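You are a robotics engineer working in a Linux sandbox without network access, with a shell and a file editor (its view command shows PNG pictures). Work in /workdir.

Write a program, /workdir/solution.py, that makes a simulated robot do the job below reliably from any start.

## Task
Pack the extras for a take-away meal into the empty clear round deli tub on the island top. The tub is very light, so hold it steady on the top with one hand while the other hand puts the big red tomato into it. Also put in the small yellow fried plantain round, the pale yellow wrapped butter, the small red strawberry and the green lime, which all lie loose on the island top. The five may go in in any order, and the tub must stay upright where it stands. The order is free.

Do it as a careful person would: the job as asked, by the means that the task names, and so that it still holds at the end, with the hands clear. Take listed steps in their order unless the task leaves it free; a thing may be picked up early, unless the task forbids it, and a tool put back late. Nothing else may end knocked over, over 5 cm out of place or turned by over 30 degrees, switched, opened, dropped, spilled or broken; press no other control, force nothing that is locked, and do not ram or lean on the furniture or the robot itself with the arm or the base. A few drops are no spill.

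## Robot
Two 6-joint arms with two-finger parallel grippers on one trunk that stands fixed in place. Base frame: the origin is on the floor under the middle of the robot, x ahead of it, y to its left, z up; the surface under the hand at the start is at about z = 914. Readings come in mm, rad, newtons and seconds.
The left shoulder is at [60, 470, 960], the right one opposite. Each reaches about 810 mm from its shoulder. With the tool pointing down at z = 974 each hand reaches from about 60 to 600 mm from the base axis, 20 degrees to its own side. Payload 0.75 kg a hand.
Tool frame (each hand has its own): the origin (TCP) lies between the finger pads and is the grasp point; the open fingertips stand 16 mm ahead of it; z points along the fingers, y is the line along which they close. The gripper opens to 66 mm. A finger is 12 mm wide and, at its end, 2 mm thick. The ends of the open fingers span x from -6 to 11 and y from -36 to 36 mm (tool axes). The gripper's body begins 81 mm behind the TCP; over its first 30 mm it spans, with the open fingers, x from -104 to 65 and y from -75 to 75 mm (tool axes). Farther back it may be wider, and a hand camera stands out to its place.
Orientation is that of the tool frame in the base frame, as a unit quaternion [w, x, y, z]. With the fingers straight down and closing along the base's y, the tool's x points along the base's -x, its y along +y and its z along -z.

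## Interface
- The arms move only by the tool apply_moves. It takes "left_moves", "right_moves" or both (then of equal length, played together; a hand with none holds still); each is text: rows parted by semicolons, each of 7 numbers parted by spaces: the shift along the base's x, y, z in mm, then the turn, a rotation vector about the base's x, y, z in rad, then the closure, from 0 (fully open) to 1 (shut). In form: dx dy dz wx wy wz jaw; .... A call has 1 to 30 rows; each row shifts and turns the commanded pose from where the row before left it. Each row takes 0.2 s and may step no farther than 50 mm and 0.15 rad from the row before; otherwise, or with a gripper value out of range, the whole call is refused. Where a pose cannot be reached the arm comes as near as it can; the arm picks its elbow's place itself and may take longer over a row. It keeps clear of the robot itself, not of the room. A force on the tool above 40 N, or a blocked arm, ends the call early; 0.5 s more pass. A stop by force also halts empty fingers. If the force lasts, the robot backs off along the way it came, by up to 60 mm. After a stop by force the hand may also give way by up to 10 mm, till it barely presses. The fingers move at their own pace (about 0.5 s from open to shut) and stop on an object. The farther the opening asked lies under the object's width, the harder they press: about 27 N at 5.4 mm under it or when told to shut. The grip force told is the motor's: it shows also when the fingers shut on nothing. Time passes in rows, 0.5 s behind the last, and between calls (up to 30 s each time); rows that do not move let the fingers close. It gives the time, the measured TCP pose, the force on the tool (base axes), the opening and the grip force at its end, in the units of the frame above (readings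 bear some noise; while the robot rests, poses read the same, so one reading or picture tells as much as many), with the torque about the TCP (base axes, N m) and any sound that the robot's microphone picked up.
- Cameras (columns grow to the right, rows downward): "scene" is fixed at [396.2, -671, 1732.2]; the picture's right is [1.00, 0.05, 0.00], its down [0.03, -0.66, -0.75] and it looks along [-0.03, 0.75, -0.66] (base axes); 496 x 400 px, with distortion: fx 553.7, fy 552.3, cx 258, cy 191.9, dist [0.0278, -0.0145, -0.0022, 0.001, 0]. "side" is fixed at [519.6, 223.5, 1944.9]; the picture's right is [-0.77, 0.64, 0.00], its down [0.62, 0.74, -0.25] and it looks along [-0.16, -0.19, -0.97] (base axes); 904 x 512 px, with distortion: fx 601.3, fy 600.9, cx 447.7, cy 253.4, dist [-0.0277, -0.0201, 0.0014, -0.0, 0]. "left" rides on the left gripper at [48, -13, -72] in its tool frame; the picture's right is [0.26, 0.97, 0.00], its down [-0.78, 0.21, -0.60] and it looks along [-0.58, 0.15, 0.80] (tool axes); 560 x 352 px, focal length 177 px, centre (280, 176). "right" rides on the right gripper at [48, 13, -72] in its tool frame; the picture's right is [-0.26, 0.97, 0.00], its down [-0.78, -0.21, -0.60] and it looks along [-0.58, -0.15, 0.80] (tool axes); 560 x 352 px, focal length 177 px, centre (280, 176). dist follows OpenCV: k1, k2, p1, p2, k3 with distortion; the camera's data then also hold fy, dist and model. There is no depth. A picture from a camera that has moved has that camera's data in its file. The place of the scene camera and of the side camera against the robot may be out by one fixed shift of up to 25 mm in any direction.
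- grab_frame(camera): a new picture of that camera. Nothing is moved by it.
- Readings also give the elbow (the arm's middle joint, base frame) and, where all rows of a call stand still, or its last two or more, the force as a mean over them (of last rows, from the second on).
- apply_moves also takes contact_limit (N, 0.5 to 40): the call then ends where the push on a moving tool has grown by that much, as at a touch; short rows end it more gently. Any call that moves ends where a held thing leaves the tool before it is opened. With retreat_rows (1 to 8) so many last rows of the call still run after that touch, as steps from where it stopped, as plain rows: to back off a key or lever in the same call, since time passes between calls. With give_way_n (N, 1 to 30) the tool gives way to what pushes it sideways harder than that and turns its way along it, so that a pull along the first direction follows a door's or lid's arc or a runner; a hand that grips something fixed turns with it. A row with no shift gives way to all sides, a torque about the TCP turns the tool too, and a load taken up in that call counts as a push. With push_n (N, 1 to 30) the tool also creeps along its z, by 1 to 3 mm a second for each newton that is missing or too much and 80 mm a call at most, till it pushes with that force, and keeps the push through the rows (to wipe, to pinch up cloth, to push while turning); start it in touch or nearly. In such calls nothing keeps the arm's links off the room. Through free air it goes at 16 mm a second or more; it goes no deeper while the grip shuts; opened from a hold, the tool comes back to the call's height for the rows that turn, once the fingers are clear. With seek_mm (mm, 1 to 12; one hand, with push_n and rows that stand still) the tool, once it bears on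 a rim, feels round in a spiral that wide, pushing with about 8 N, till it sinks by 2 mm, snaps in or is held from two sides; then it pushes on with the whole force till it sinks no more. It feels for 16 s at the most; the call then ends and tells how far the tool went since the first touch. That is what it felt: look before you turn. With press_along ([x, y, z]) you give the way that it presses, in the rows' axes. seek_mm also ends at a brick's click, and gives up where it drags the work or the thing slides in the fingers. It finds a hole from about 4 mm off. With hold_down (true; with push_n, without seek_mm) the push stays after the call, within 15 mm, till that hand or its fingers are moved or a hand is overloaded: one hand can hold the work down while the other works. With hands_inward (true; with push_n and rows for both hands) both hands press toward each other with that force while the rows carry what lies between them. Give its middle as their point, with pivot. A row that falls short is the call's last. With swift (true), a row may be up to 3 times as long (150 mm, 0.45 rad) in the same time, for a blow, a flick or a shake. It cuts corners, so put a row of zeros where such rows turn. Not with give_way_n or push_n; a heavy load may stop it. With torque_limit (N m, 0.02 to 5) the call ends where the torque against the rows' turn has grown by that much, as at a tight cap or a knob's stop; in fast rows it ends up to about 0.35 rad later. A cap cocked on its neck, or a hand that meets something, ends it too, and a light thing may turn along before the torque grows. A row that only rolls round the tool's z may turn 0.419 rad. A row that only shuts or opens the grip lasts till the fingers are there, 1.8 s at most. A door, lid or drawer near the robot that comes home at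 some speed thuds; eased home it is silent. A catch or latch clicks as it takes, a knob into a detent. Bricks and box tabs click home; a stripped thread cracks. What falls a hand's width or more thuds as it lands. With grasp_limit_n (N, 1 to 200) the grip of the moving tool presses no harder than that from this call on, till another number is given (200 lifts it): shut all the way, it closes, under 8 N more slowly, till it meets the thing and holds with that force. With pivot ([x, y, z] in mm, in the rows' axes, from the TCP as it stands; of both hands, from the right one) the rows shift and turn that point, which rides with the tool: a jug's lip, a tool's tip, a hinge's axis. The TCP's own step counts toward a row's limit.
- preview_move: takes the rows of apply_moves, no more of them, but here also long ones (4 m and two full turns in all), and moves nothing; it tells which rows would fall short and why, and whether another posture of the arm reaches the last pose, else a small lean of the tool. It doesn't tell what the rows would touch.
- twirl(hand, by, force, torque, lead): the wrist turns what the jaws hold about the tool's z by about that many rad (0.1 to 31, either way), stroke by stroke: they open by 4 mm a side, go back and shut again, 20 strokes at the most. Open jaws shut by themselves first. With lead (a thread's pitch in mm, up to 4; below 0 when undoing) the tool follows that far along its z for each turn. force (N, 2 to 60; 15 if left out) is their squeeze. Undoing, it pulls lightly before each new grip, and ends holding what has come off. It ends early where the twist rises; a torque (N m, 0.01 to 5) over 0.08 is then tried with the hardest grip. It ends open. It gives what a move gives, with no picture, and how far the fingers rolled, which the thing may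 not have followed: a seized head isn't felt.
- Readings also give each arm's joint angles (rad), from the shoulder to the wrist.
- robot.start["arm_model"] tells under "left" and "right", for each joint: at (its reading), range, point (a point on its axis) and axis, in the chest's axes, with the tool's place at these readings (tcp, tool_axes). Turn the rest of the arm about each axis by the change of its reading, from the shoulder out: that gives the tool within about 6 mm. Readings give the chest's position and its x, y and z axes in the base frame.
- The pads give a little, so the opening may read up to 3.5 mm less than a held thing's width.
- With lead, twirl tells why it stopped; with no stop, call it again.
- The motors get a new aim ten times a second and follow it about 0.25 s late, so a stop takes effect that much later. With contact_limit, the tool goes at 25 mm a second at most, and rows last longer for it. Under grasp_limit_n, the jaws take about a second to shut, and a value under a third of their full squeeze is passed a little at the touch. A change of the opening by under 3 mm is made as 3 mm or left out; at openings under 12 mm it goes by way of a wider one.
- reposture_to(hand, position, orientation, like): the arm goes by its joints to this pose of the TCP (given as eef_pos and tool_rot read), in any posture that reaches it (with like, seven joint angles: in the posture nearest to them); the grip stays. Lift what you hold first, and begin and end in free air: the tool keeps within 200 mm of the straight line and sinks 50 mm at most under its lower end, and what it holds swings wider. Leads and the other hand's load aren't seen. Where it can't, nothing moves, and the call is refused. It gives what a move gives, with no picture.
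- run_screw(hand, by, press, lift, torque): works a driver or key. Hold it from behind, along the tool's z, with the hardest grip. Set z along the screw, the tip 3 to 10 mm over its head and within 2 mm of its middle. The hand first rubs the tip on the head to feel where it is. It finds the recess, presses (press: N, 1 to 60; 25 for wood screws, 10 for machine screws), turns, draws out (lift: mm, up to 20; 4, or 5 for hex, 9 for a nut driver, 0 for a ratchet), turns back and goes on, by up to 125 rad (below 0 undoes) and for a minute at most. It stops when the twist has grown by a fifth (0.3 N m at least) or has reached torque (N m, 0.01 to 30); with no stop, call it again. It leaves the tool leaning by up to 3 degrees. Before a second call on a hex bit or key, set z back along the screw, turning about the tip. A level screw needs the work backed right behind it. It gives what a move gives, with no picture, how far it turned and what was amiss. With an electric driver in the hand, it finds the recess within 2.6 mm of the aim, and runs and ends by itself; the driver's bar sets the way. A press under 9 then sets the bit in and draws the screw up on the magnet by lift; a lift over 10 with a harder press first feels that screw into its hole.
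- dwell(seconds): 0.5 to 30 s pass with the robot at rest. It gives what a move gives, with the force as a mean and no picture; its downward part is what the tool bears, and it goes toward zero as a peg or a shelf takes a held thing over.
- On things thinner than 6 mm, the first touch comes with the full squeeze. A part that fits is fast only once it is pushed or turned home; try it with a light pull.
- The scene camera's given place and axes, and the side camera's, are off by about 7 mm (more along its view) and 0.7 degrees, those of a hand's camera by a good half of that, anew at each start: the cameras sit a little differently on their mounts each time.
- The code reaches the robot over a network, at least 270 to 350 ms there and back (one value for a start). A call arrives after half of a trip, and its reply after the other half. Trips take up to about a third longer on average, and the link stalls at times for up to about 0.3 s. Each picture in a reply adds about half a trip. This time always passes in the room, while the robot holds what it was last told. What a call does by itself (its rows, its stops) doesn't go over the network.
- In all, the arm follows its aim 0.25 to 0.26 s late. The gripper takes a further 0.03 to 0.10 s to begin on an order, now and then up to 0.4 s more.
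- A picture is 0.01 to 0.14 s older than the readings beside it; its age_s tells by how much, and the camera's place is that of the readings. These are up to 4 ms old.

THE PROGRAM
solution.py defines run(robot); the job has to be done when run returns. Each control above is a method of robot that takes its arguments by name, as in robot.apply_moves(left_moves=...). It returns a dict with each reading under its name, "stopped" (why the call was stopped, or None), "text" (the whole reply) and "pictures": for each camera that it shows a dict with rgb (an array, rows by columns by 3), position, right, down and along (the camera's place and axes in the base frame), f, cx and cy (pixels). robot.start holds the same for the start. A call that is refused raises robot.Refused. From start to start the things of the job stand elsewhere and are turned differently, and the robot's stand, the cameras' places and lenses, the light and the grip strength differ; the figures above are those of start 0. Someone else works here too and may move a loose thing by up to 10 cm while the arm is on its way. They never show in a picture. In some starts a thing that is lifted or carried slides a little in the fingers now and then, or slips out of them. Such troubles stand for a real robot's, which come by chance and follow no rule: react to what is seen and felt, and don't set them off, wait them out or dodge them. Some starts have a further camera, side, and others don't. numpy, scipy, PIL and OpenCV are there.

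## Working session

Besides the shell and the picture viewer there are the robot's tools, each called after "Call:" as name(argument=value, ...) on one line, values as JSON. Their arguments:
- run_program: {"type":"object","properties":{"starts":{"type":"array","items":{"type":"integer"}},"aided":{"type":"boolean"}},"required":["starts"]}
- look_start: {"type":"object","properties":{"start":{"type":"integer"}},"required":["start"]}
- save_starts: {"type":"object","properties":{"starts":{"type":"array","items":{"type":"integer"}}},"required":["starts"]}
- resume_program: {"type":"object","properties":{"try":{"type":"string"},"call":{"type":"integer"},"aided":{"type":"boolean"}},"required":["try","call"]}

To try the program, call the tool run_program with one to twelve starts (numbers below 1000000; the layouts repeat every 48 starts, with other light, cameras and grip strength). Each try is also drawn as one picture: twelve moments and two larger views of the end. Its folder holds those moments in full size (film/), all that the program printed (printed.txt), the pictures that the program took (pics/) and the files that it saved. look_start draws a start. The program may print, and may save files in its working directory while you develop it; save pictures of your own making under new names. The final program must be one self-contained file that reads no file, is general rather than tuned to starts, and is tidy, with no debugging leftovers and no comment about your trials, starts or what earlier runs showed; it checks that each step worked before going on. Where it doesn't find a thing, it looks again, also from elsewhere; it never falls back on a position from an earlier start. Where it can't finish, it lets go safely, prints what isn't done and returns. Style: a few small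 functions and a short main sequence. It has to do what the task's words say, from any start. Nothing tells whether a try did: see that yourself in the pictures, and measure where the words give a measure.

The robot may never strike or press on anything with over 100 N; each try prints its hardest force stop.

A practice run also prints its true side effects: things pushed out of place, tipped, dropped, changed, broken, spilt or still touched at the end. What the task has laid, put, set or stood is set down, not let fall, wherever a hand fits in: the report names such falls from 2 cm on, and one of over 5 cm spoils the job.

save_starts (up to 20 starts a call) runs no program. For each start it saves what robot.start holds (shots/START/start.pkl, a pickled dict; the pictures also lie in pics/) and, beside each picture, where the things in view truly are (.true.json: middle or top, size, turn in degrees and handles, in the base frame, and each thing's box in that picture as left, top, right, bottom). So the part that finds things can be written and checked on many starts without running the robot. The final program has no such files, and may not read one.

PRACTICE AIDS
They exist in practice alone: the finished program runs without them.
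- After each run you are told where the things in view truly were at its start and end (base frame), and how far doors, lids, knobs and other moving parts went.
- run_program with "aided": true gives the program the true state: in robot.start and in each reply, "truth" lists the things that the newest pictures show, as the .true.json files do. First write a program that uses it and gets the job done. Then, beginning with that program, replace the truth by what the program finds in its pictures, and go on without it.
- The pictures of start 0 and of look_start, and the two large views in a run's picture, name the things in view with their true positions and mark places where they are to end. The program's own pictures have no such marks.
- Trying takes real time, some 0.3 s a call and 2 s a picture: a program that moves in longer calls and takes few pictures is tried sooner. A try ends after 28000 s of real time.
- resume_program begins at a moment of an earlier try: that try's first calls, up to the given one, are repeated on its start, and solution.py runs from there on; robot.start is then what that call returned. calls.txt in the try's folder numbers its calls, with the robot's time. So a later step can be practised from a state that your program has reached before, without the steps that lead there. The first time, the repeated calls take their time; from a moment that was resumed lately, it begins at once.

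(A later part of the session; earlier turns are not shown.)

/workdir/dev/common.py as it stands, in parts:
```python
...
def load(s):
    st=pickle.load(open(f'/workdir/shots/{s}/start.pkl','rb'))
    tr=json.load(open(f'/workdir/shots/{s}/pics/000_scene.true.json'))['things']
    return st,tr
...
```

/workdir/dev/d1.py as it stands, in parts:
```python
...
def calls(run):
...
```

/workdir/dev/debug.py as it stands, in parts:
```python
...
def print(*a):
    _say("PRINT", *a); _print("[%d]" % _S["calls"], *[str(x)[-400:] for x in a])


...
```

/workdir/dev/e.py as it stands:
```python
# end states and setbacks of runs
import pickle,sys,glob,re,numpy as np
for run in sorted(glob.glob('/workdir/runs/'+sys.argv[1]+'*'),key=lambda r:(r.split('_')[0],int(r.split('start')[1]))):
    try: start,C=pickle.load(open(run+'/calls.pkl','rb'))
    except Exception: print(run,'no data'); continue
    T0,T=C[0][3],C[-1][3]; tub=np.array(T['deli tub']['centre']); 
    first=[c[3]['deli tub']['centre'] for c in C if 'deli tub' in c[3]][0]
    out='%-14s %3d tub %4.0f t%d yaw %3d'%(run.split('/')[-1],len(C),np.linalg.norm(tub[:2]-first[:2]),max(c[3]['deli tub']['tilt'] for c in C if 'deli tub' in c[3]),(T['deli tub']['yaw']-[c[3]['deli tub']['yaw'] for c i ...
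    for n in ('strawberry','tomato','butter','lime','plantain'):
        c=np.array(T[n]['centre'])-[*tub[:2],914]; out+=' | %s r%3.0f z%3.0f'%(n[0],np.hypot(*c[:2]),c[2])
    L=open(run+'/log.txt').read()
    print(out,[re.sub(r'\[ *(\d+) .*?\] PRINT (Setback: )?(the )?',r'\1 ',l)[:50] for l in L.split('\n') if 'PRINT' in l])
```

Call:
run_program(starts=[10,12,14,16,18,19,22,24,25,26,27,28], aided=true)

```text
start 10: the program ran to its end; ended at 351 s after 211 calls; force stops 0; side effects: none; picture: runs/021_start10/film.png
truly, at the start (base frame, mm): empty deli tub middle [479.0, 118.0, 953.0], turned -144.0 degrees; tomato middle [327.0, 327.0, 938.0], turned 14.0 degrees; fried plantain round middle [288.0, 36.0, 928.0], turned 172.0 degrees; wrapped butter middle [322.0, -115.0, 945.0], turned -173.0 degrees; hulled strawberry middle [454.0, 8.0, 927.0], turned 21.0 degrees; lime middle [345.0, -291.0, 933.0], turned -116.0 degrees; lid middle [548.0, -475.0, 1032.0], turned 180.0 degrees; yogurt tub middle [548.0, -475.0, 974.0], turned 180.0 degrees; lid middle [633.0, -393.0, 1113.0], turned -170.0 degrees; empty blue sachet middle [460.0, -665.0, 925.0], turned -150.0 degrees; vacuum flask lid middle [634.0, -558.0, 1071.0], turned 155.0 degrees; oil bottle middle [633.0, -393.0, 1016.0], turned -170.0 degrees; folded salmon slice middle [467.0, -771.0, 981.0], turned 85.0 degrees; vacuum flask middle [635.0, -555.0, 989.0], turned 155.0 degrees; folded salmon slice middle [411.0, -798.0, 979.0], turned 163.0 degrees; folded salmon slice middle [445.0, -809.0, 987.0], turned 108.0 degrees
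truly, at the end (base frame, mm): empty deli tub middle [493.0, 98.0, 953.0], turned -141.0 degrees; tomato middle [479.0, 99.0, 942.0], turned -53.0 degrees; fried plantain round middle [469.0, 83.0, 979.0], turned 155.0 degrees; wrapped butter middle [506.0, 77.0, 989.0], turned -118.0 degrees; hulled strawberry middle [520.0, 91.0, 933.0], turned 1.0 degrees; lime middle [489.0, 126.0, 992.0], turned -24.0 degrees; lid middle [548.0, -475.0, 1032.0], turned 180.0 degrees; yogurt tub middle [548.0, -475.0, 974.0], turned 180.0 degrees; lid middle [633.0, -393.0, 1113.0], turned -170.0 degrees; kitchen scale tare button middle [594.0, 455.0, 933.0], slid to -0.0 (shut 0.0, open 2.0); empty blue sachet middle [460.0, -665.0, 925.0], turned -150.0 degrees; oil bottle middle [633.0, -393.0, 1016.0], turned -170.0 degrees; vacuum flask lid middle [634.0, -558.0, 1071.0], turned 155.0 degrees; vacuum flask middle [635.0, -555.0, 989.0], turned 155.0 degrees; cutlery top drawer middle [422.0, -545.0, 751.0], slid to 0.0 (shut 0.0, open 298.0); folded salmon slice middle [467.0, -771.0, 981.0], turned 85.0 degrees
truly, parts that move: lunch box drawer slides from 0 (shut) to 298 (open) mm: 0 at the start, 0 to 0 on the way, 0 at the end; kitchen scale tare button slides from 0 (shut) to 2 (open) mm: -0 at the start, -0 to -0 on the way, -0 at the end; probe thermometer on button slides from 0 (shut) to 3 (open) mm: -0 at the start, -0 to -0 on the way, -0 at the end; cutlery top drawer slides from 0 (shut) to 298 (open) mm: 0 at the start, 0 to 0 on the way, 0 at the end

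start 12: the program ran to its end; ended at 374 s after 206 calls; force stops 0; side effects: none; picture: runs/021_start12/film.png
truly, at the start (base frame, mm): empty deli tub middle [492.0, 109.0, 953.0], turned -143.0 degrees; tomato middle [358.0, 154.0, 938.0], turned -84.0 degrees; fried plantain round middle [314.0, -69.0, 928.0], turned 138.0 degrees; wrapped butter middle [449.0, -36.0, 945.0], turned -10.0 degrees; hulled strawberry middle [585.0, -139.0, 927.0], turned 76.0 degrees; lime middle [356.0, -257.0, 933.0], turned -64.0 degrees; kitchen scale tare button middle [594.0, 455.0, 933.0], slid to -0.0 (shut 0.0, open 2.0)
truly, at the end (base frame, mm): empty deli tub middle [491.0, 109.0, 953.0], turned -142.0 degrees; tomato middle [481.0, 115.0, 942.0], turned 3.0 degrees; fried plantain round middle [464.0, 117.0, 979.0], turned -176.0 degrees; wrapped butter middle [517.0, 122.0, 1000.0], turned -107.0 degrees; hulled strawberry middle [513.0, 92.0, 931.0], turned 50.0 degrees; lime middle [490.0, 87.0, 981.0], turned -167.0 degrees; lid middle [548.0, -475.0, 1032.0], turned 180.0 degrees; yogurt tub middle [548.0, -475.0, 974.0], turned 180.0 degrees; lid middle [633.0, -393.0, 1113.0], turned -170.0 degrees; kitchen scale tare button middle [594.0, 455.0, 933.0], slid to -0.0 (shut 0.0, open 2.0); empty blue sachet middle [460.0, -665.0, 925.0], turned -150.0 degrees; oil bottle middle [633.0, -393.0, 1016.0], turned -170.0 degrees; vacuum flask lid middle [633.0, -558.0, 1071.0], turned 155.0 degrees; vacuum flask middle [635.0, -555.0, 989.0], turned 155.0 degrees; cutlery top drawer middle [422.0, -545.0, 751.0], slid to 0.0 (shut 0.0, open 298.0); folded salmon slice middle [467.0, -771.0, 981.0], turned 85.0 degrees
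truly, parts that move: kitchen scale tare button slides from 0 (shut) to 2 (open) mm: -0 at the start, -0 to -0 on the way, -0 at the end; lunch box drawer slides from 0 (shut) to 298 (open) mm: 0 at the start, 0 to 0 on the way, 0 at the end; probe thermometer on button slides from 0 (shut) to 3 (open) mm: -0 at the start, -0 to -0 on the way, -0 at the end; cutlery top drawer slides from 0 (shut) to 298 (open) mm: 0 at the start, 0 to 0 on the way, 0 at the end

start 14: the program ran to its end; ended at 388 s after 217 calls; force stops 0; side effects: none; picture: runs/021_start14/film.png
truly, at the start (base frame, mm): empty deli tub middle [488.0, 81.0, 953.0], turned -13.0 degrees; tomato middle [393.0, 323.0, 938.0], turned -29.0 degrees; fried plantain round middle [333.0, 160.0, 928.0], turned -102.0 degrees; wrapped butter middle [316.0, -148.0, 945.0], turned 41.0 degrees; hulled strawberry middle [570.0, -25.0, 927.0], turned 170.0 degrees; lime middle [306.0, -277.0, 933.0], turned -110.0 degrees; lid middle [548.0, -475.0, 1032.0], turned 180.0 degrees; yogurt tub middle [548.0, -475.0, 974.0], turned 180.0 degrees; lid middle [633.0, -393.0, 1113.0], turned -170.0 degrees; empty blue sachet middle [460.0, -665.0, 925.0], turned -150.0 degrees; vacuum flask lid middle [634.0, -558.0, 1071.0], turned 155.0 degrees; oil bottle middle [633.0, -393.0, 1016.0], turned -170.0 degrees; vacuum flask middle [635.0, -555.0, 989.0], turned 155.0 degrees; folded salmon slice middle [411.0, -798.0, 979.0], turned 163.0 degrees; folded salmon slice middle [422.0, -802.0, 956.0], turned 127.0 degrees; folded salmon slice middle [391.0, -841.0, 981.0], turned 164.0 degrees
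truly, at the end (base frame, mm): empty deli tub middle [484.0, 75.0, 953.0], turned -6.0 degrees; tomato middle [482.0, 92.0, 942.0], turned 83.0 degrees; fried plantain round middle [463.0, 97.0, 989.0], turned -17.0 degrees; wrapped butter middle [479.0, 49.0, 990.0], turned -16.0 degrees; hulled strawberry middle [501.0, 49.0, 933.0], turned 100.0 degrees; lime middle [505.0, 96.0, 981.0], turned -54.0 degrees; lid middle [548.0, -475.0, 1032.0], turned 180.0 degrees; yogurt tub middle [548.0, -475.0, 974.0], turned 180.0 degrees; lid middle [633.0, -393.0, 1113.0], turned -170.0 degrees; empty blue sachet middle [460.0, -665.0, 925.0], turned -150.0 degrees; oil bottle middle [633.0, -393.0, 1016.0], turned -170.0 degrees; kitchen scale tare button middle [594.0, 455.0, 933.0], slid to -0.0 (shut 0.0, open 2.0); vacuum flask lid middle [634.0, -558.0, 1071.0], turned 155.0 degrees; vacuum flask middle [635.0, -555.0, 989.0], turned 155.0 degrees; cutlery top drawer middle [422.0, -545.0, 751.0], slid to 0.0 (shut 0.0, open 298.0); folded salmon slice middle [467.0, -771.0, 981.0], turned 85.0 degrees
truly, parts that move: lunch box drawer slides from 0 (shut) to 298 (open) mm: 0 at the start, 0 to 0 on the way, 0 at the end; kitchen scale tare button slides from 0 (shut) to 2 (open) mm: -0 at the start, -0 to -0 on the way, -0 at the end; probe thermometer on button slides from 0 (shut) to 3 (open) mm: -0 at the start, -0 to -0 on the way, -0 at the end; cutlery top drawer slides from 0 (shut) to 298 (open) mm: 0 at the start, 0 to 0 on the way, 0 at the end

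start 16: the program ran to its end; ended at 382 s after 224 calls; force stops 0; side effects: none; picture: runs/021_start16/film.png
truly, at the start (base frame, mm): empty deli tub middle [489.0, 71.0, 953.0], turned -77.0 degrees; tomato middle [404.0, 216.0, 938.0], turned 159.0 degrees; fried plantain round middle [282.0, -33.0, 928.0], turned -20.0 degrees; wrapped butter middle [429.0, -108.0, 945.0], turned -19.0 degrees; hulled strawberry middle [613.0, -276.0, 927.0], turned -32.0 degrees; lime middle [285.0, -288.0, 933.0], turned -132.0 degrees; kitchen scale tare button middle [594.0, 355.0, 933.0], slid to -0.0 (shut 0.0, open 2.0); kitchen timer start button middle [566.0, 681.0, 948.0], slid to -0.0 (shut 0.0, open 3.0); kitchen timer dial middle [580.0, 718.0, 954.0], turned to 0.0 degrees (shut 0.0, open 270.0)
truly, at the end (base frame, mm): empty deli tub middle [489.0, 72.0, 953.0], turned -79.0 degrees; tomato middle [483.0, 87.0, 942.0], turned 95.0 degrees; fried plantain round middle [464.0, 87.0, 984.0], turned 39.0 degrees; wrapped butter middle [494.0, 47.0, 990.0], turned 4.0 degrees; hulled strawberry middle [507.0, 51.0, 931.0], turned 55.0 degrees; lime middle [503.0, 96.0, 984.0], turned 158.0 degrees; lid middle [548.0, -575.0, 1032.0], turned 180.0 degrees; yogurt tub middle [548.0, -575.0, 974.0], turned 180.0 degrees; lid middle [633.0, -493.0, 1113.0], turned -170.0 degrees; kitchen scale tare button middle [594.0, 355.0, 933.0], slid to -0.0 (shut 0.0, open 2.0); oil bottle middle [633.0, -493.0, 1016.0], turned -170.0 degrees; kitchen timer start button middle [566.0, 681.0, 948.0], slid to -0.0 (shut 0.0, open 3.0); vacuum flask lid middle [633.0, -658.0, 1071.0], turned 155.0 degrees; empty blue sachet middle [460.0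, -765.0, 925.0], turned -150.0 degrees; kitchen scale middle [680.0, 410.0, 923.0], turned -90.0 degrees; vacuum flask middle [635.0, -655.0, 989.0], turned 155.0 degrees
truly, parts that move: kitchen scale tare button slides from 0 (shut) to 2 (open) mm: -0 at the start, -0 to -0 on the way, -0 at the end; kitchen timer start button slides from 0 (shut) to 3 (open) mm: -0 at the start, -0 to -0 on the way, -0 at the end; kitchen timer dial turns from 0 (shut) to 270 (open) degrees: 0 at the start, 0 to 0 on the way, 0 at the end; lunch box drawer slides from 0 (shut) to 298 (open) mm: 0 at the start, 0 to 0 on the way, 0 at the end; probe thermometer on button slides from 0 (shut) to 3 (open) mm: -0 at the start, -0 to -0 on the way, -0 at the end; cutlery top drawer slides from 0 (shut) to 298 (open) mm: 0 at the start, 0 to 0 on the way, 0 at the end

start 18: the program ran to its end; ended at 373 s after 208 calls; force stops 0; side effects: none; picture: runs/021_start18/film.png
truly, at the start (base frame, mm): empty deli tub middle [472.0, 101.0, 953.0], turned 50.0 degrees; tomato middle [328.0, 22.0, 938.0], turned -158.0 degrees; fried plantain round middle [336.0, -81.0, 928.0], turned -43.0 degrees; wrapped butter middle [405.0, -182.0, 945.0], turned 173.0 degrees; hulled strawberry middle [586.0, -226.0, 927.0], turned -16.0 degrees; lime middle [290.0, -334.0, 933.0], turned 103.0 degrees; kitchen scale tare button middle [594.0, 355.0, 933.0], slid to -0.0 (shut 0.0, open 2.0); kitchen timer start button middle [566.0, 681.0, 948.0], slid to -0.0 (shut 0.0, open 3.0); kitchen timer dial middle [580.0, 718.0, 954.0], turned to 0.0 degrees (shut 0.0, open 270.0)
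truly, at the end (base frame, mm): empty deli tub middle [483.0, 100.0, 953.0], turned 42.0 degrees; tomato middle [472.0, 105.0, 942.0], turned -31.0 degrees; fried plantain round middle [475.0, 131.0, 1002.0], turned 144.0 degrees; wrapped butter middle [498.0, 86.0, 993.0], turned 109.0 degrees; hulled strawberry middle [510.0, 94.0, 931.0], turned 30.0 degrees; lime middle [455.0, 95.0, 988.0], turned 161.0 degrees; lid middle [548.0, -575.0, 1032.0], turned 180.0 degrees; yogurt tub middle [548.0, -575.0, 974.0], turned 180.0 degrees; lid middle [633.0, -493.0, 1113.0], turned -170.0 degrees; kitchen scale tare button middle [594.0, 355.0, 933.0], slid to -0.0 (shut 0.0, open 2.0); oil bottle middle [633.0, -493.0, 1016.0], turned -170.0 degrees; vacuum flask lid middle [634.0, -658.0, 1071.0], turned 155.0 degrees; kitchen timer start button middle [566.0, 681.0, 948.0], slid to -0.0 (shut 0.0, open 3.0); empty blue sachet middle [460.0, -765.0, 925.0], turned -150.0 degrees; vacuum flask middle [635.0, -655.0, 989.0], turned 155.0 degrees; kitchen scale middle [680.0, 410.0, 923.0], turned -90.0 degrees
truly, parts that move: kitchen scale tare button slides from 0 (shut) to 2 (open) mm: -0 at the start, -0 to -0 on the way, -0 at the end; kitchen timer start button slides from 0 (shut) to 3 (open) mm: -0 at the start, -0 to -0 on the way, -0 at the end; kitchen timer dial turns from 0 (shut) to 270 (open) degrees: 0 at the start, 0 to 0 on the way, 0 at the end; lunch box drawer slides from 0 (shut) to 298 (open) mm: 0 at the start, 0 to 0 on the way, 0 at the end; linen top drawer slides from 0 (shut) to 298 (open) mm: -0 at the start, -0 to -0 on the way, -0 at the end; probe thermometer on button slides from 0 (shut) to 3 (open) mm: -0 at the start, -0 to -0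 on the way, -0 at the end; cutlery top drawer slides from 0 (shut) to 298 (open) mm: 0 at the start, 0 to 0 on the way, 0 at the end

start 19: the program ran to its end; ended at 347 s after 207 calls; force stops 2, the hardest at 40 N; side effects: none; picture: runs/021_start19/film.png
truly, at the start (base frame, mm): empty deli tub middle [454.0, 124.0, 953.0], turned -66.0 degrees; tomato middle [405.0, 409.0, 938.0], turned -30.0 degrees; fried plantain round middle [266.0, 242.0, 928.0], turned 51.0 degrees; wrapped butter middle [302.0, -50.0, 945.0], turned -35.0 degrees; hulled strawberry middle [498.0, -164.0, 927.0], turned -73.0 degrees; lime middle [399.0, -195.0, 933.0], turned 30.0 degrees; lid middle [548.0, -425.0, 1032.0], turned 180.0 degrees; yogurt tub middle [548.0, -425.0, 974.0], turned 180.0 degrees; empty blue sachet middle [460.0, -615.0, 925.0], turned -150.0 degrees; vacuum flask lid middle [634.0, -508.0, 1071.0], turned 155.0 degrees; folded salmon slice middle [467.0, -721.0, 981.0], turned 85.0 degrees; lid middle [633.0, -343.0, 1113.0], turned -170.0 degrees; folded salmon slice middle [445.0, -759.0, 987.0], turned 108.0 degrees; folded salmon slice middle [473.0, -738.0, 965.0], turned 116.0 degrees; folded salmon slice middle [391.0, -791.0, 981.0], turned 164.0 degrees; vacuum flask middle [635.0, -505.0, 989.0], turned 155.0 degrees
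truly, at the end (base frame, mm): empty deli tub middle [449.0, 125.0, 953.0], turned -64.0 degrees; tomato middle [441.0, 135.0, 942.0], turned 42.0 degrees; fried plantain round middle [435.0, 151.0, 984.0], turned 148.0 degrees; wrapped butter middle [443.0, 100.0, 990.0], turned -22.0 degrees; hulled strawberry middle [473.0, 110.0, 931.0], turned 74.0 degrees; lime middle [474.0, 140.0, 982.0], turned 133.0 degrees; lid middle [548.0, -425.0, 1032.0], turned 180.0 degrees; yogurt tub middle [548.0, -425.0, 974.0], turned 180.0 degrees; empty blue sachet middle [460.0, -615.0, 925.0], turned -150.0 degrees; lid middle [633.0, -343.0, 1113.0], turned -170.0 degrees; vacuum flask lid middle [634.0, -508.0, 1071.0], turned 155.0 degrees; oil bottle middle [633.0, -343.0, 1016.0], turned -170.0 degrees; kitchen scale tare button middle [594.0, 505.0, 933.0], slid to -0.0 (shut 0.0, open 2.0); folded salmon slice middle [467.0, -721.0, 981.0], turned 85.0 degrees; folded salmon slice middle [411.0, -748.0, 979.0], turned 163.0 degrees; vacuum flask middle [635.0, -505.0, 989.0], turned 155.0 degrees
truly, parts that move: lunch box drawer slides from 0 (shut) to 298 (open) mm: 0 at the start, 0 to 0 on the way, 0 at the end; kitchen scale tare button slides from 0 (shut) to 2 (open) mm: -0 at the start, -0 to -0 on the way, -0 at the end; probe thermometer on button slides from 0 (shut) to 3 (open) mm: -0 at the start, -0 to -0 on the way, -0 at the end; cutlery top drawer slides from 0 (shut) to 298 (open) mm: 0 at the start, 0 to 0 on the way, 0 at the end

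start 22: the program ran to its end; ended at 351 s after 207 calls; force stops 0; side effects: none; picture: runs/021_start22/film.png
truly, at the start (base frame, mm): empty deli tub middle [423.0, 148.0, 953.0], turned -8.0 degrees; tomato middle [353.0, 374.0, 938.0], turned 50.0 degrees; fried plantain round middle [309.0, 190.0, 928.0], turned -56.0 degrees; wrapped butter middle [293.0, -10.0, 945.0], turned -38.0 degrees; hulled strawberry middle [543.0, -128.0, 927.0], turned -129.0 degrees; lime middle [440.0, -245.0, 933.0], turned -65.0 degrees; lid middle [548.0, -425.0, 1032.0], turned 180.0 degrees; yogurt tub middle [548.0, -425.0, 974.0], turned 180.0 degrees; empty blue sachet middle [460.0, -615.0, 925.0], turned -150.0 degrees; vacuum flask lid middle [634.0, -508.0, 1071.0], turned 155.0 degrees; folded salmon slice middle [411.0, -748.0, 979.0], turned 163.0 degrees; folded salmon slice middle [467.0, -721.0, 981.0], turned 85.0 degrees; lid middle [633.0, -343.0, 1113.0], turned -170.0 degrees; folded salmon slice middle [445.0, -759.0, 987.0], turned 108.0 degrees; folded salmon slice middle [422.0, -752.0, 956.0], turned 127.0 degrees; folded salmon slice middle [473.0, -738.0, 965.0], turned 116.0 degrees
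truly, at the end (base frame, mm): empty deli tub middle [421.0, 138.0, 953.0], turned -17.0 degrees; tomato middle [410.0, 133.0, 943.0], turned 82.0 degrees; fried plantain round middle [391.0, 136.0, 987.0], turned -58.0 degrees; wrapped butter middle [438.0, 159.0, 989.0], turned -29.0 degrees; hulled strawberry middle [446.0, 152.0, 931.0], turned -96.0 degrees; lime middle [436.0, 111.0, 979.0], turned 1.0 degrees; lid middle [548.0, -425.0, 1032.0], turned 180.0 degrees; yogurt tub middle [548.0, -425.0, 974.0], turned 180.0 degrees; empty blue sachet middle [460.0, -615.0, 925.0], turned -150.0 degrees; lid middle [633.0, -343.0, 1113.0], turned -170.0 degrees; vacuum flask lid middle [634.0, -508.0, 1071.0], turned 155.0 degrees; oil bottle middle [633.0, -343.0, 1016.0], turned -170.0 degrees; kitchen scale tare button middle [594.0, 505.0, 933.0], slid to -0.0 (shut 0.0, open 2.0); folded salmon slice middle [467.0, -721.0, 981.0], turned 85.0 degrees; folded salmon slice middle [411.0, -748.0, 979.0], turned 163.0 degrees; vacuum flask middle [635.0, -505.0, 989.0], turned 155.0 degrees
truly, parts that move: lunch box drawer slides from 0 (shut) to 298 (open) mm: 0 at the start, 0 to 0 on the way, 0 at the end; kitchen scale tare button slides from 0 (shut) to 2 (open) mm: -0 at the start, -0 to -0 on the way, -0 at the end; probe thermometer on button slides from 0 (shut) to 3 (open) mm: -0 at the start, -0 to -0 on the way, -0 at the end

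start 24: the program ran to its end; ended at 328 s after 186 calls; force stops 0; side effects: none; picture: runs/021_start24/film.png
truly, at the start (base frame, mm): empty deli tub middle [468.0, -20.0, 953.0], turned 78.0 degrees; tomato middle [401.0, 212.0, 938.0], turned 165.0 degrees; fried plantain round middle [286.0, 48.0, 928.0], turned 169.0 degrees; wrapped butter middle [345.0, -88.0, 945.0], turned -105.0 degrees; hulled strawberry middle [460.0, -241.0, 927.0], turned 172.0 degrees; lime middle [305.0, -203.0, 933.0], turned 12.0 degrees
truly, at the end (base frame, mm): empty deli tub middle [472.0, -29.0, 953.0], turned 77.0 degrees; tomato middle [480.0, -44.0, 948.0], turned 8.0 degrees; fried plantain round middle [502.0, -38.0, 995.0], turned 131.0 degrees; wrapped butter middle [463.0, -5.0, 986.0], turned -157.0 degrees; hulled strawberry middle [491.0, -9.0, 931.0], turned -134.0 degrees; lime middle [464.0, -57.0, 986.0], turned -100.0 degrees; lid middle [548.0, -525.0, 1032.0], turned 180.0 degrees; yogurt tub middle [548.0, -525.0, 974.0], turned 180.0 degrees; lid middle [633.0, -443.0, 1113.0], turned -170.0 degrees; kitchen scale tare button middle [594.0, 405.0, 933.0], slid to -0.0 (shut 0.0, open 2.0); oil bottle middle [633.0, -443.0, 1016.0], turned -170.0 degrees; vacuum flask lid middle [634.0, -608.0, 1071.0], turned 155.0 degrees; empty blue sachet middle [460.0, -715.0, 925.0], turned -150.0 degrees; vacuum flask middle [635.0, -605.0, 989.0], turned 155.0 degrees; kitchen scale middle [680.0, 460.0, 923.0], turned -90.0 degrees; cutlery top drawer middle [422.0, -595.0, 751.0], slid to 0.0 (shut 0.0, open 298.0)
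truly, parts that move: lunch box drawer slides from 0 (shut) to 298 (open) mm: 0 at the start, 0 to 0 on the way, 0 at the end; kitchen scale tare button slides from 0 (shut) to 2 (open) mm: -0 at the start, -0 to -0 on the way, -0 at the end; probe thermometer on button slides from 0 (shut) to 3 (open) mm: -0 at the start, -0 to -0 on the way, -0 at the end; cutlery top drawer slides from 0 (shut) to 298 (open) mm: 0 at the start, 0 to 0 on the way, 0 at the end; linen top drawer slides from 0 (shut) to 298 (open) mm: -0 at the start, -0 to -0 on the way, -0 at the end; kitchen timer start button slides from 0 (shut) to 3 (open) mm: -0 at the start, -0 to -0 on the way, -0 at the end

start 25: the program ran to its end; ended at 365 s after 206 calls; force stops 0; side effects: none; picture: runs/021_start25/film.png
truly, at the start (base frame, mm): empty deli tub middle [495.0, 97.0, 953.0], turned 75.0 degrees; tomato middle [347.0, 146.0, 938.0], turned 61.0 degrees; fried plantain round middle [386.0, -4.0, 928.0], turned 43.0 degrees; wrapped butter middle [373.0, -199.0, 945.0], turned -78.0 degrees; hulled strawberry middle [627.0, -273.0, 927.0], turned 80.0 degrees; lime middle [463.0, -303.0, 933.0], turned -53.0 degrees; kitchen timer dial middle [630.0, 668.0, 954.0], turned to 0.0 degrees (shut 0.0, open 270.0)
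truly, at the end (base frame, mm): empty deli tub middle [499.0, 89.0, 953.0], turned 79.0 degrees; tomato middle [489.0, 102.0, 942.0], turned 140.0 degrees; fried plantain round middle [480.0, 58.0, 1002.0], turned 128.0 degrees; wrapped butter middle [523.0, 85.0, 977.0], turned -84.0 degrees; hulled strawberry middle [515.0, 63.0, 933.0], turned 125.0 degrees; lime middle [471.0, 92.0, 981.0], turned -46.0 degrees; lid middle [598.0, -625.0, 1032.0], turned 180.0 degrees; yogurt tub middle [598.0, -625.0, 974.0], turned 180.0 degrees; lid middle [683.0, -543.0, 1113.0], turned -170.0 degrees; kitchen scale tare button middle [644.0, 305.0, 933.0], slid to -0.0 (shut 0.0, open 2.0); oil bottle middle [683.0, -543.0, 1016.0], turned -170.0 degrees
truly, parts that move: kitchen timer dial turns from 0 (shut) to 270 (open) degrees: 0 at the start, 0 to 0 on the way, 0 at the end; kitchen scale tare button slides from 0 (shut) to 2 (open) mm: -0 at the start, -0 to -0 on the way, -0 at the end; lunch box drawer slides from 0 (shut) to 298 (open) mm: 0 at the start, 0 to 0 on the way, 0 at the end; probe thermometer on button slides from 0 (shut) to 3 (open) mm: -0 at the start, -0 to -0 on the way, -0 at the end; linen top drawer slides from 0 (shut) to 298 (open) mm: -0 at the start, -0 to -0 on the way, -0 at the end; kitchen timer start button slides from 0 (shut) to 3 (open) mm: -0 at the start, -0 to -0 on the way, -0 at the end

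start 26: the program ran to its end; ended at 320 s after 187 calls; force stops 0; side effects: none; picture: runs/021_start26/film.png
truly, at the start (base frame, mm): empty deli tub middle [484.0, -16.0, 953.0], turned -46.0 degrees; tomato middle [442.0, 211.0, 938.0], turned 12.0 degrees; fried plantain round middle [342.0, -12.0, 928.0], turned 10.0 degrees; wrapped butter middle [305.0, -177.0, 945.0], turned -7.0 degrees; hulled strawberry middle [497.0, -214.0, 927.0], turned -41.0 degrees; lime middle [344.0, -284.0, 933.0], turned -3.0 degrees; kitchen scale tare button middle [594.0, 355.0, 933.0], slid to -0.0 (shut 0.0, open 2.0); kitchen timer dial middle [580.0, 718.0, 954.0], turned to 0.0 degrees (shut 0.0, open 270.0); lid middle [633.0, -493.0, 1113.0], turned -170.0 degrees
truly, at the end (base frame, mm): empty deli tub middle [483.0, -24.0, 953.0], turned -42.0 degrees; tomato middle [479.0, -36.0, 942.0], turned 2.0 degrees; fried plantain round middle [474.0, 5.0, 992.0], turned 13.0 degrees; wrapped butter middle [468.0, -42.0, 997.0], turned -41.0 degrees; hulled strawberry middle [497.0, -2.0, 933.0], turned 4.0 degrees; lime middle [502.0, -5.0, 969.0], turned 50.0 degrees; lid middle [548.0, -575.0, 1032.0], turned 180.0 degrees; yogurt tub middle [548.0, -575.0, 974.0], turned 180.0 degrees; lid middle [633.0, -493.0, 1113.0], turned -170.0 degrees; kitchen scale tare button middle [594.0, 355.0, 933.0], slid to -0.0 (shut 0.0, open 2.0); oil bottle middle [633.0, -493.0, 1016.0], turned -170.0 degrees; vacuum flask lid middle [634.0, -658.0, 1071.0], turned 155.0 degrees; kitchen timer start button middle [566.0, 681.0, 948.0], slid to -0.0 (shut 0.0, open 3.0); probe thermometer on button middle [676.0, -347.0, 936.0], slid to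 -0.0 (shut 0.0, open 3.0); empty blue sachet middle [460.0, -765.0, 925.0], turned -150.0 degrees; kitchen scale middle [680.0, 410.0, 923.0], turned -90.0 degrees
truly, parts that move: kitchen scale tare button slides from 0 (shut) to 2 (open) mm: -0 at the start, -0 to -0 on the way, -0 at the end; kitchen timer dial turns from 0 (shut) to 270 (open) degrees: 0 at the start, 0 to 0 on the way, 0 at the end; lunch box drawer slides from 0 (shut) to 298 (open) mm: 0 at the start, 0 to 0 on the way, 0 at the end; probe thermometer on button slides from 0 (shut) to 3 (open) mm: -0 at the start, -0 to -0 on the way, -0 at the end; linen top drawer slides from 0 (shut) to 298 (open) mm: -0 at the start, -0 to -0 on the way, -0 at the end; kitchen timer start button slides from 0 (shut) to 3 (open) mm: -0 at the start, -0 to -0 on the way, -0 at the end

start 27: the program ran to its end; ended at 399 s after 238 calls; force stops 0; side effects: none; picture: runs/021_start27/film.png
truly, at the start (base frame, mm): empty deli tub middle [586.0, 263.0, 953.0], turned 162.0 degrees; tomato middle [397.0, 259.0, 938.0], turned -159.0 degrees; fried plantain round middle [512.0, 77.0, 928.0], turned -119.0 degrees; wrapped butter middle [489.0, -8.0, 945.0], turned -125.0 degrees; hulled strawberry middle [629.0, -195.0, 927.0], turned 87.0 degrees; lime middle [397.0, -201.0, 933.0], turned 78.0 degrees; lid middle [648.0, -475.0, 1032.0], turned 180.0 degrees; yogurt tub middle [648.0, -475.0, 974.0], turned 180.0 degrees; empty blue sachet middle [560.0, -665.0, 925.0], turned -150.0 degrees; folded salmon slice middle [511.0, -798.0, 979.0], turned 163.0 degrees; lid middle [733.0, -393.0, 1113.0], turned -170.0 degrees; folded salmon slice middle [522.0, -802.0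, 956.0], turned 127.0 degrees
truly, at the end (base frame, mm): empty deli tub middle [591.0, 253.0, 953.0], turned 167.0 degrees; tomato middle [592.0, 237.0, 942.0], turned -26.0 degrees; fried plantain round middle [566.0, 234.0, 998.0], turned -63.0 degrees; wrapped butter middle [588.0, 277.0, 985.0], turned -176.0 degrees; hulled strawberry middle [614.0, 270.0, 931.0], turned 92.0 degrees; lime middle [606.0, 231.0, 989.0], turned 167.0 degrees; lid middle [648.0, -475.0, 1032.0], turned 180.0 degrees; yogurt tub middle [648.0, -475.0, 974.0], turned 180.0 degrees; lid middle [733.0, -393.0, 1113.0], turned -170.0 degrees; kitchen scale tare button middle [694.0, 455.0, 933.0], slid to -0.0 (shut 0.0, open 2.0)
truly, parts that move: lunch box drawer slides from 0 (shut) to 298 (open) mm: 0 at the start, 0 to 0 on the way, 0 at the end; kitchen scale tare button slides from 0 (shut) to 2 (open) mm: -0 at the start, -0 to -0 on the way, -0 at the end; probe thermometer on button slides from 0 (shut) to 3 (open) mm: -0 at the start, -0 to -0 on the way, -0 at the end; cutlery top drawer slides from 0 (shut) to 298 (open) mm: 0 at the start, 0 to 0 on the way, 0 at the end; kitchen timer start button slides from 0 (shut) to 3 (open) mm: -0 at the start, -0 to -0 on the way, -0 at the end; kitchen timer dial turns from 0 (shut) to 270 (open) degrees: 0 at the start, 0 to 0 on the way, 0 at the end
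[78] Not done: the other hand does not reach the tub to steady it.

start 28: the program ran to its end; ended at 454 s after 242 calls; force stops 0; side effects: none; picture: runs/021_start28/film.png
truly, at the start (base frame, mm): empty deli tub middle [530.0, 64.0, 953.0], turned -157.0 degrees; tomato middle [514.0, 213.0, 938.0], turned 108.0 degrees; fried plantain round middle [351.0, 84.0, 928.0], turned -119.0 degrees; wrapped butter middle [376.0, -174.0, 945.0], turned 108.0 degrees; hulled strawberry middle [510.0, -164.0, 927.0], turned -101.0 degrees; lime middle [445.0, -280.0, 933.0], turned 168.0 degrees; kitchen scale tare button middle [644.0, 405.0, 933.0], slid to -0.0 (shut 0.0, open 2.0)
truly, at the end (base frame, mm): empty deli tub middle [526.0, 59.0, 953.0], turned -153.0 degrees; tomato middle [536.0, 73.0, 942.0], turned 29.0 degrees; fried plantain round middle [534.0, 88.0, 979.0], turned 143.0 degrees; wrapped butter middle [532.0, 34.0, 988.0], turned -154.0 degrees; hulled strawberry middle [539.0, 32.0, 932.0], turned -170.0 degrees; lime middle [497.0, 68.0, 976.0], turned -126.0 degrees; lid middle [598.0, -525.0, 1032.0], turned 180.0 degrees; yogurt tub middle [598.0, -525.0, 974.0], turned 180.0 degrees; lid middle [683.0, -443.0, 1113.0], turned -170.0 degrees; kitchen scale tare button middle [644.0, 405.0, 933.0], slid to -0.0 (shut 0.0, open 2.0); oil bottle middle [683.0, -443.0, 1016.0], turned -170.0 degrees; empty blue sachet middle [510.0, -715.0, 925.0], turned -150.0 degrees; vacuum flask lid middle [683.0, -608.0, 1071.0], turned 155.0 degrees
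truly, parts that move: kitchen scale tare button slides from 0 (shut) to 2 (open) mm: -0 at the start, -0 to -0 on the way, -0 at the end; lunch box drawer slides from 0 (shut) to 298 (open) mm: 0 at the start, 0 to 0 on the way, 0 at the end; probe thermometer on button slides from 0 (shut) to 3 (open) mm: -0 at the start, -0 to -0 on the way, -0 at the end; cutlery top drawer slides from 0 (shut) to 298 (open) mm: 0 at the start, 0 to 0 on the way, 0 at the end
[123] Setback: the fingers do not get round the butter
```

```bash
cd /workdir/dev; python3 e.py 021; grep -h STOPPED ../runs/021_start19/log.txt | cut -c1-250
```

```text
021_start10    211 tub   24 t4 yaw   3 | s r 28 z 19 | t r 14 z 28 | b r 25 z 75 | l r 28 z 78 | p r 28 z 65 []
021_start12    206 tub    1 t2 yaw   1 | s r 28 z 17 | t r 12 z 28 | b r 29 z 86 | l r 22 z 67 | p r 28 z 65 []
021_start14    217 tub    7 t4 yaw   7 | s r 31 z 19 | t r 17 z 28 | b r 26 z 76 | l r 30 z 67 | p r 30 z 75 []
021_start16    224 tub    1 t0 yaw  -2 | s r 28 z 17 | t r 16 z 28 | b r 25 z 76 | l r 28 z 70 | p r 29 z 70 []
021_start18    208 tub   11 t2 yaw  -8 | s r 28 z 17 | t r 12 z 28 | b r 21 z 79 | l r 28 z 74 | p r 32 z 88 []
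021_start19    207 tub    5 t1 yaw   2 | s r 28 z 17 | t r 13 z 28 | b r 26 z 76 | l r 29 z 68 | p r 30 z 70 []
021_start22    207 tub   10 t3 yaw  -9 | s r 29 z 17 | t r 12 z 29 | b r 27 z 75 | l r 31 z 65 | p r 30 z 73 []
021_start24    186 tub   10 t3 yaw  -1 | s r 28 z 17 | t r 17 z 34 | b r 26 z 72 | l r 29 z 72 | p r 31 z 81 []
021_start25    206 tub    9 t3 yaw   4 | s r 31 z 19 | t r 16 z 28 | b r 24 z 63 | l r 28 z 67 | p r 36 z 88 []
021_start26    187 tub    8 t2 yaw   4 | s r 26 z 19 | t r 13 z 28 | b r 23 z 83 | l r 27 z 55 | p r 30 z 78 []
021_start27    238 tub   11 t0 yaw   5 | s r 29 z 17 | t r 16 z 28 | b r 24 z 71 | l r 27 z 75 | p r 31 z 84 ['78 Not done: the other hand does not reach the tub']
021_start28    242 tub    6 t5 yaw   4 | s r 30 z 18 | t r 17 z 28 | b r 26 z 74 | l r 30 z 62 | p r 30 z 65 ['123 fingers do not get round the butter']
[149 252s] STOPPED stopped in row 3 (left hand): the force on the tool passed its limit at 40 N (the readings are from after the stop); the commanded pose is now the mea ([385.4, -195.6, 997.7], [3.4, -2.7, 3.4])
[150 253s] STOPPED stopped in row 4 (left hand): the force on the tool passed its limit at 40 N (the readings are from after the stop); the commanded pose is now the mea ([386.3, -193.4, 1019.7], [-7.0, 18.1, -1.3])
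```

```bash
cd /workdir/dev; python3 d9.py '021*' 2>&1 | cut -c1-220 | head -40; python3 - <<'E'
import pickle,numpy as np
start,C=pickle.load(open('/workdir/runs/021_start10/calls.pkl','rb'))
last=None
for i,c in enumerate(C):
    t=c[3].get('deli tub')
    if t is None: continue
    p=np.array(t['centre'])
    if last is None or np.linalg.norm(p-last)>1.5: print(i+1,p,t['tilt']); last=p
E
```

```text
021_start10 70 MOVED strawberry [500. 114. 933.] -> [508. 104. 933.] hands [74. 69.] [array([465., 124., 995.]), array([523.,  86., 998.])]
021_start10 155 MOVED deli tub [488. 104. 953.] -> [495.  94. 953.] hands [ 76. 581.] [array([ 489.,  128., 1021.]), array([ 288., -418., 1133.])]
021_start10 155 MOVED tomato [475. 106. 942.] -> [482.  97. 942.] hands [ 85. 582.] [array([ 489.,  128., 1021.]), array([ 288., -418., 1133.])]
021_start10 155 MOVED strawberry [516.  97. 933.] -> [521.  85. 933.] hands [102. 589.] [array([ 489.,  128., 1021.]), array([ 288., -418., 1133.])]
021_start10 157 slid lime [-1. -1.  7.] -> [-1. -2. -3.] w 41.1 37.7 f 6.9 z 102 -> 93 
021_start10 159 slid lime [ 0. -1. -7.] -> [  1.  -2. -15.] w 36.0 34.0 f 6.6 z 88 -> 80 
021_start10 calls 211 carry moves 47
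021_start12 148 slid lime [1. 3. 6.] -> [ 2. -7. 11.] w 43.0 41.9 f 7.3 z 147 -> 157 
021_start12 calls 206 carry moves 46
021_start14 90 MOVED strawberry [512.  68. 933.] -> [504.  53. 934.] hands [290.  63.] [array([ 407.,  315., 1043.]), array([528.,  55., 993.])]
021_start14 181 slid plantain [ 5. -2.  9.] -> [ 0. -8.  2.] w 35.2 35.2 f 4.7 z 136 -> 151 
021_start14 calls 217 carry moves 50
021_start16 93 MOVED strawberry [516.  60. 932.] -> [507.  51. 932.] hands [80. 66.] [array([ 485.,   89., 1000.]), array([529.,  34., 991.])]
021_start16 172 MOVED butter [499.  62. 994.] -> [496.  51. 991.] hands [ 63. 535.] [array([ 494.,  103., 1032.]), array([ 288., -424., 1125.])]
021_start16 calls 224 carry moves 53
021_start18 86 MOVED strawberry [484. 108. 933.] -> [500. 105. 935.] hands [264.  70.] [array([ 390.,  330., 1040.]), array([522.,  77., 996.])]
021_start18 calls 208 carry moves 47
021_start19 96 MOVED strawberry [476. 121. 933.] -> [475. 108. 933.] hands [ 67. 100.] [array([454., 142., 992.]), array([394., 123., 991.])]
021_start19 152 slid lime [ 4. 10. 10.] -> [-1.  1.  9.] w 43.1 43.1 f 7.0 z 155 -> 156 
021_start19 178 slid plantain [ 5.  0. 11.] -> [ 3. -5.  7.] w 34.7 34.7 f 5.5 z 141 -> 151 
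021_start19 calls 207 carry moves 46
021_start22 85 MOVED strawberry [447. 163. 931.] -> [447. 153. 936.] hands [267. 109.] [array([ 341.,  380., 1044.]), array([365., 189., 998.])]
021_start22 149 slid lime [ 3. -4.  8.] -> [ 4. -9.  4.] w 43.6 42.8 f 4.9 z 133 -> 146 
021_start22 calls 207 carry moves 46
021_start24 66 MOVED deli tub [468. -20. 953.] -> [472. -11. 956.] hands [ 68. 261.] [array([417.,   0., 995.]), array([ 388., -247., 1055.])]
021_start24 66 MOVED strawberry [486.   0. 934.] -> [486.  12. 936.] hands [ 92. 292.] [array([417.,   0., 995.]), array([ 388., -247., 1055.])]
021_start24 72 MOVED strawberry [485.   8. 933.] -> [489.  -3. 932.] hands [93. 84.] [array([417.,  -0., 995.]), array([ 470.,  -47., 1000.])]
021_start24 109 MOVED deli tub [470. -20. 953.] -> [475. -29. 953.] hands [ 65. 467.] [array([ 458.,   -2., 1014.]), array([ 289., -420., 1128.])]
021_start24 109 MOVED tomato [477. -30. 949.] -> [483. -43. 948.] hands [ 74. 460.] [array([ 458.,   -2., 1014.]), array([ 289., -420., 1128.])]
021_start24 129 slid lime [4. 4. 9.] -> [ 3. -4.  4.] w 39.8 39.8 f 6.2 z 132 -> 141 
021_start24 calls 186 carry moves 41
021_start25 94 MOVED strawberry [518.  82. 932.] -> [509.  64. 933.] hands [76. 63.] [array([496., 118., 996.]), array([528.,  55., 993.])]
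021_start25 122 slid butter [-2.  5. -6.] -> [-3. -2. -7.] w 41.4 41.4 f 9.3 z 135 -> 130 
021_start25 calls 206 carry moves 46
021_start26 107 MOVED strawberry [507.   0. 933.] -> [497.   2. 933.] hands [499. 100.] [array([ 293.,  413., 1130.]), array([ 462.,  -36., 1019.])]
021_start26 126 slid lime [ 1. -6. 12.] -> [  4. -10.  17.] w 39.8 39.8 f 6.7 z 158 -> 164 
021_start26 154 slid plantain [-1. 11. 11.] -> [-3. 16. 20.] w 34.6 34.3 f 4.1 z 142 -> 160 
021_start26 calls 187 carry moves 40
021_start27 96 MOVED butter [489.  -8. 945.] -> [443.  23. 945.] hands [462.  82.] [array([ 294.,  418., 1133.]), array([ 485.,   -8., 1009.])]
021_start27 calls 238 carry moves 57
1 [479. 118. 953.] 0
62 [482. 114. 957.] 4
67 [482. 115. 955.] 3
70 [480. 114. 953.] 0
74 [481. 113. 954.] 0
103 [484. 112. 953.] 0
104 [484. 110. 953.] 0
105 [485. 107. 953.] 0
106 [488. 104. 953.] 0
155 [495.  94. 953.] 0
160 [493.  97. 955.] 2
161 [492.  98. 953.] 0
```

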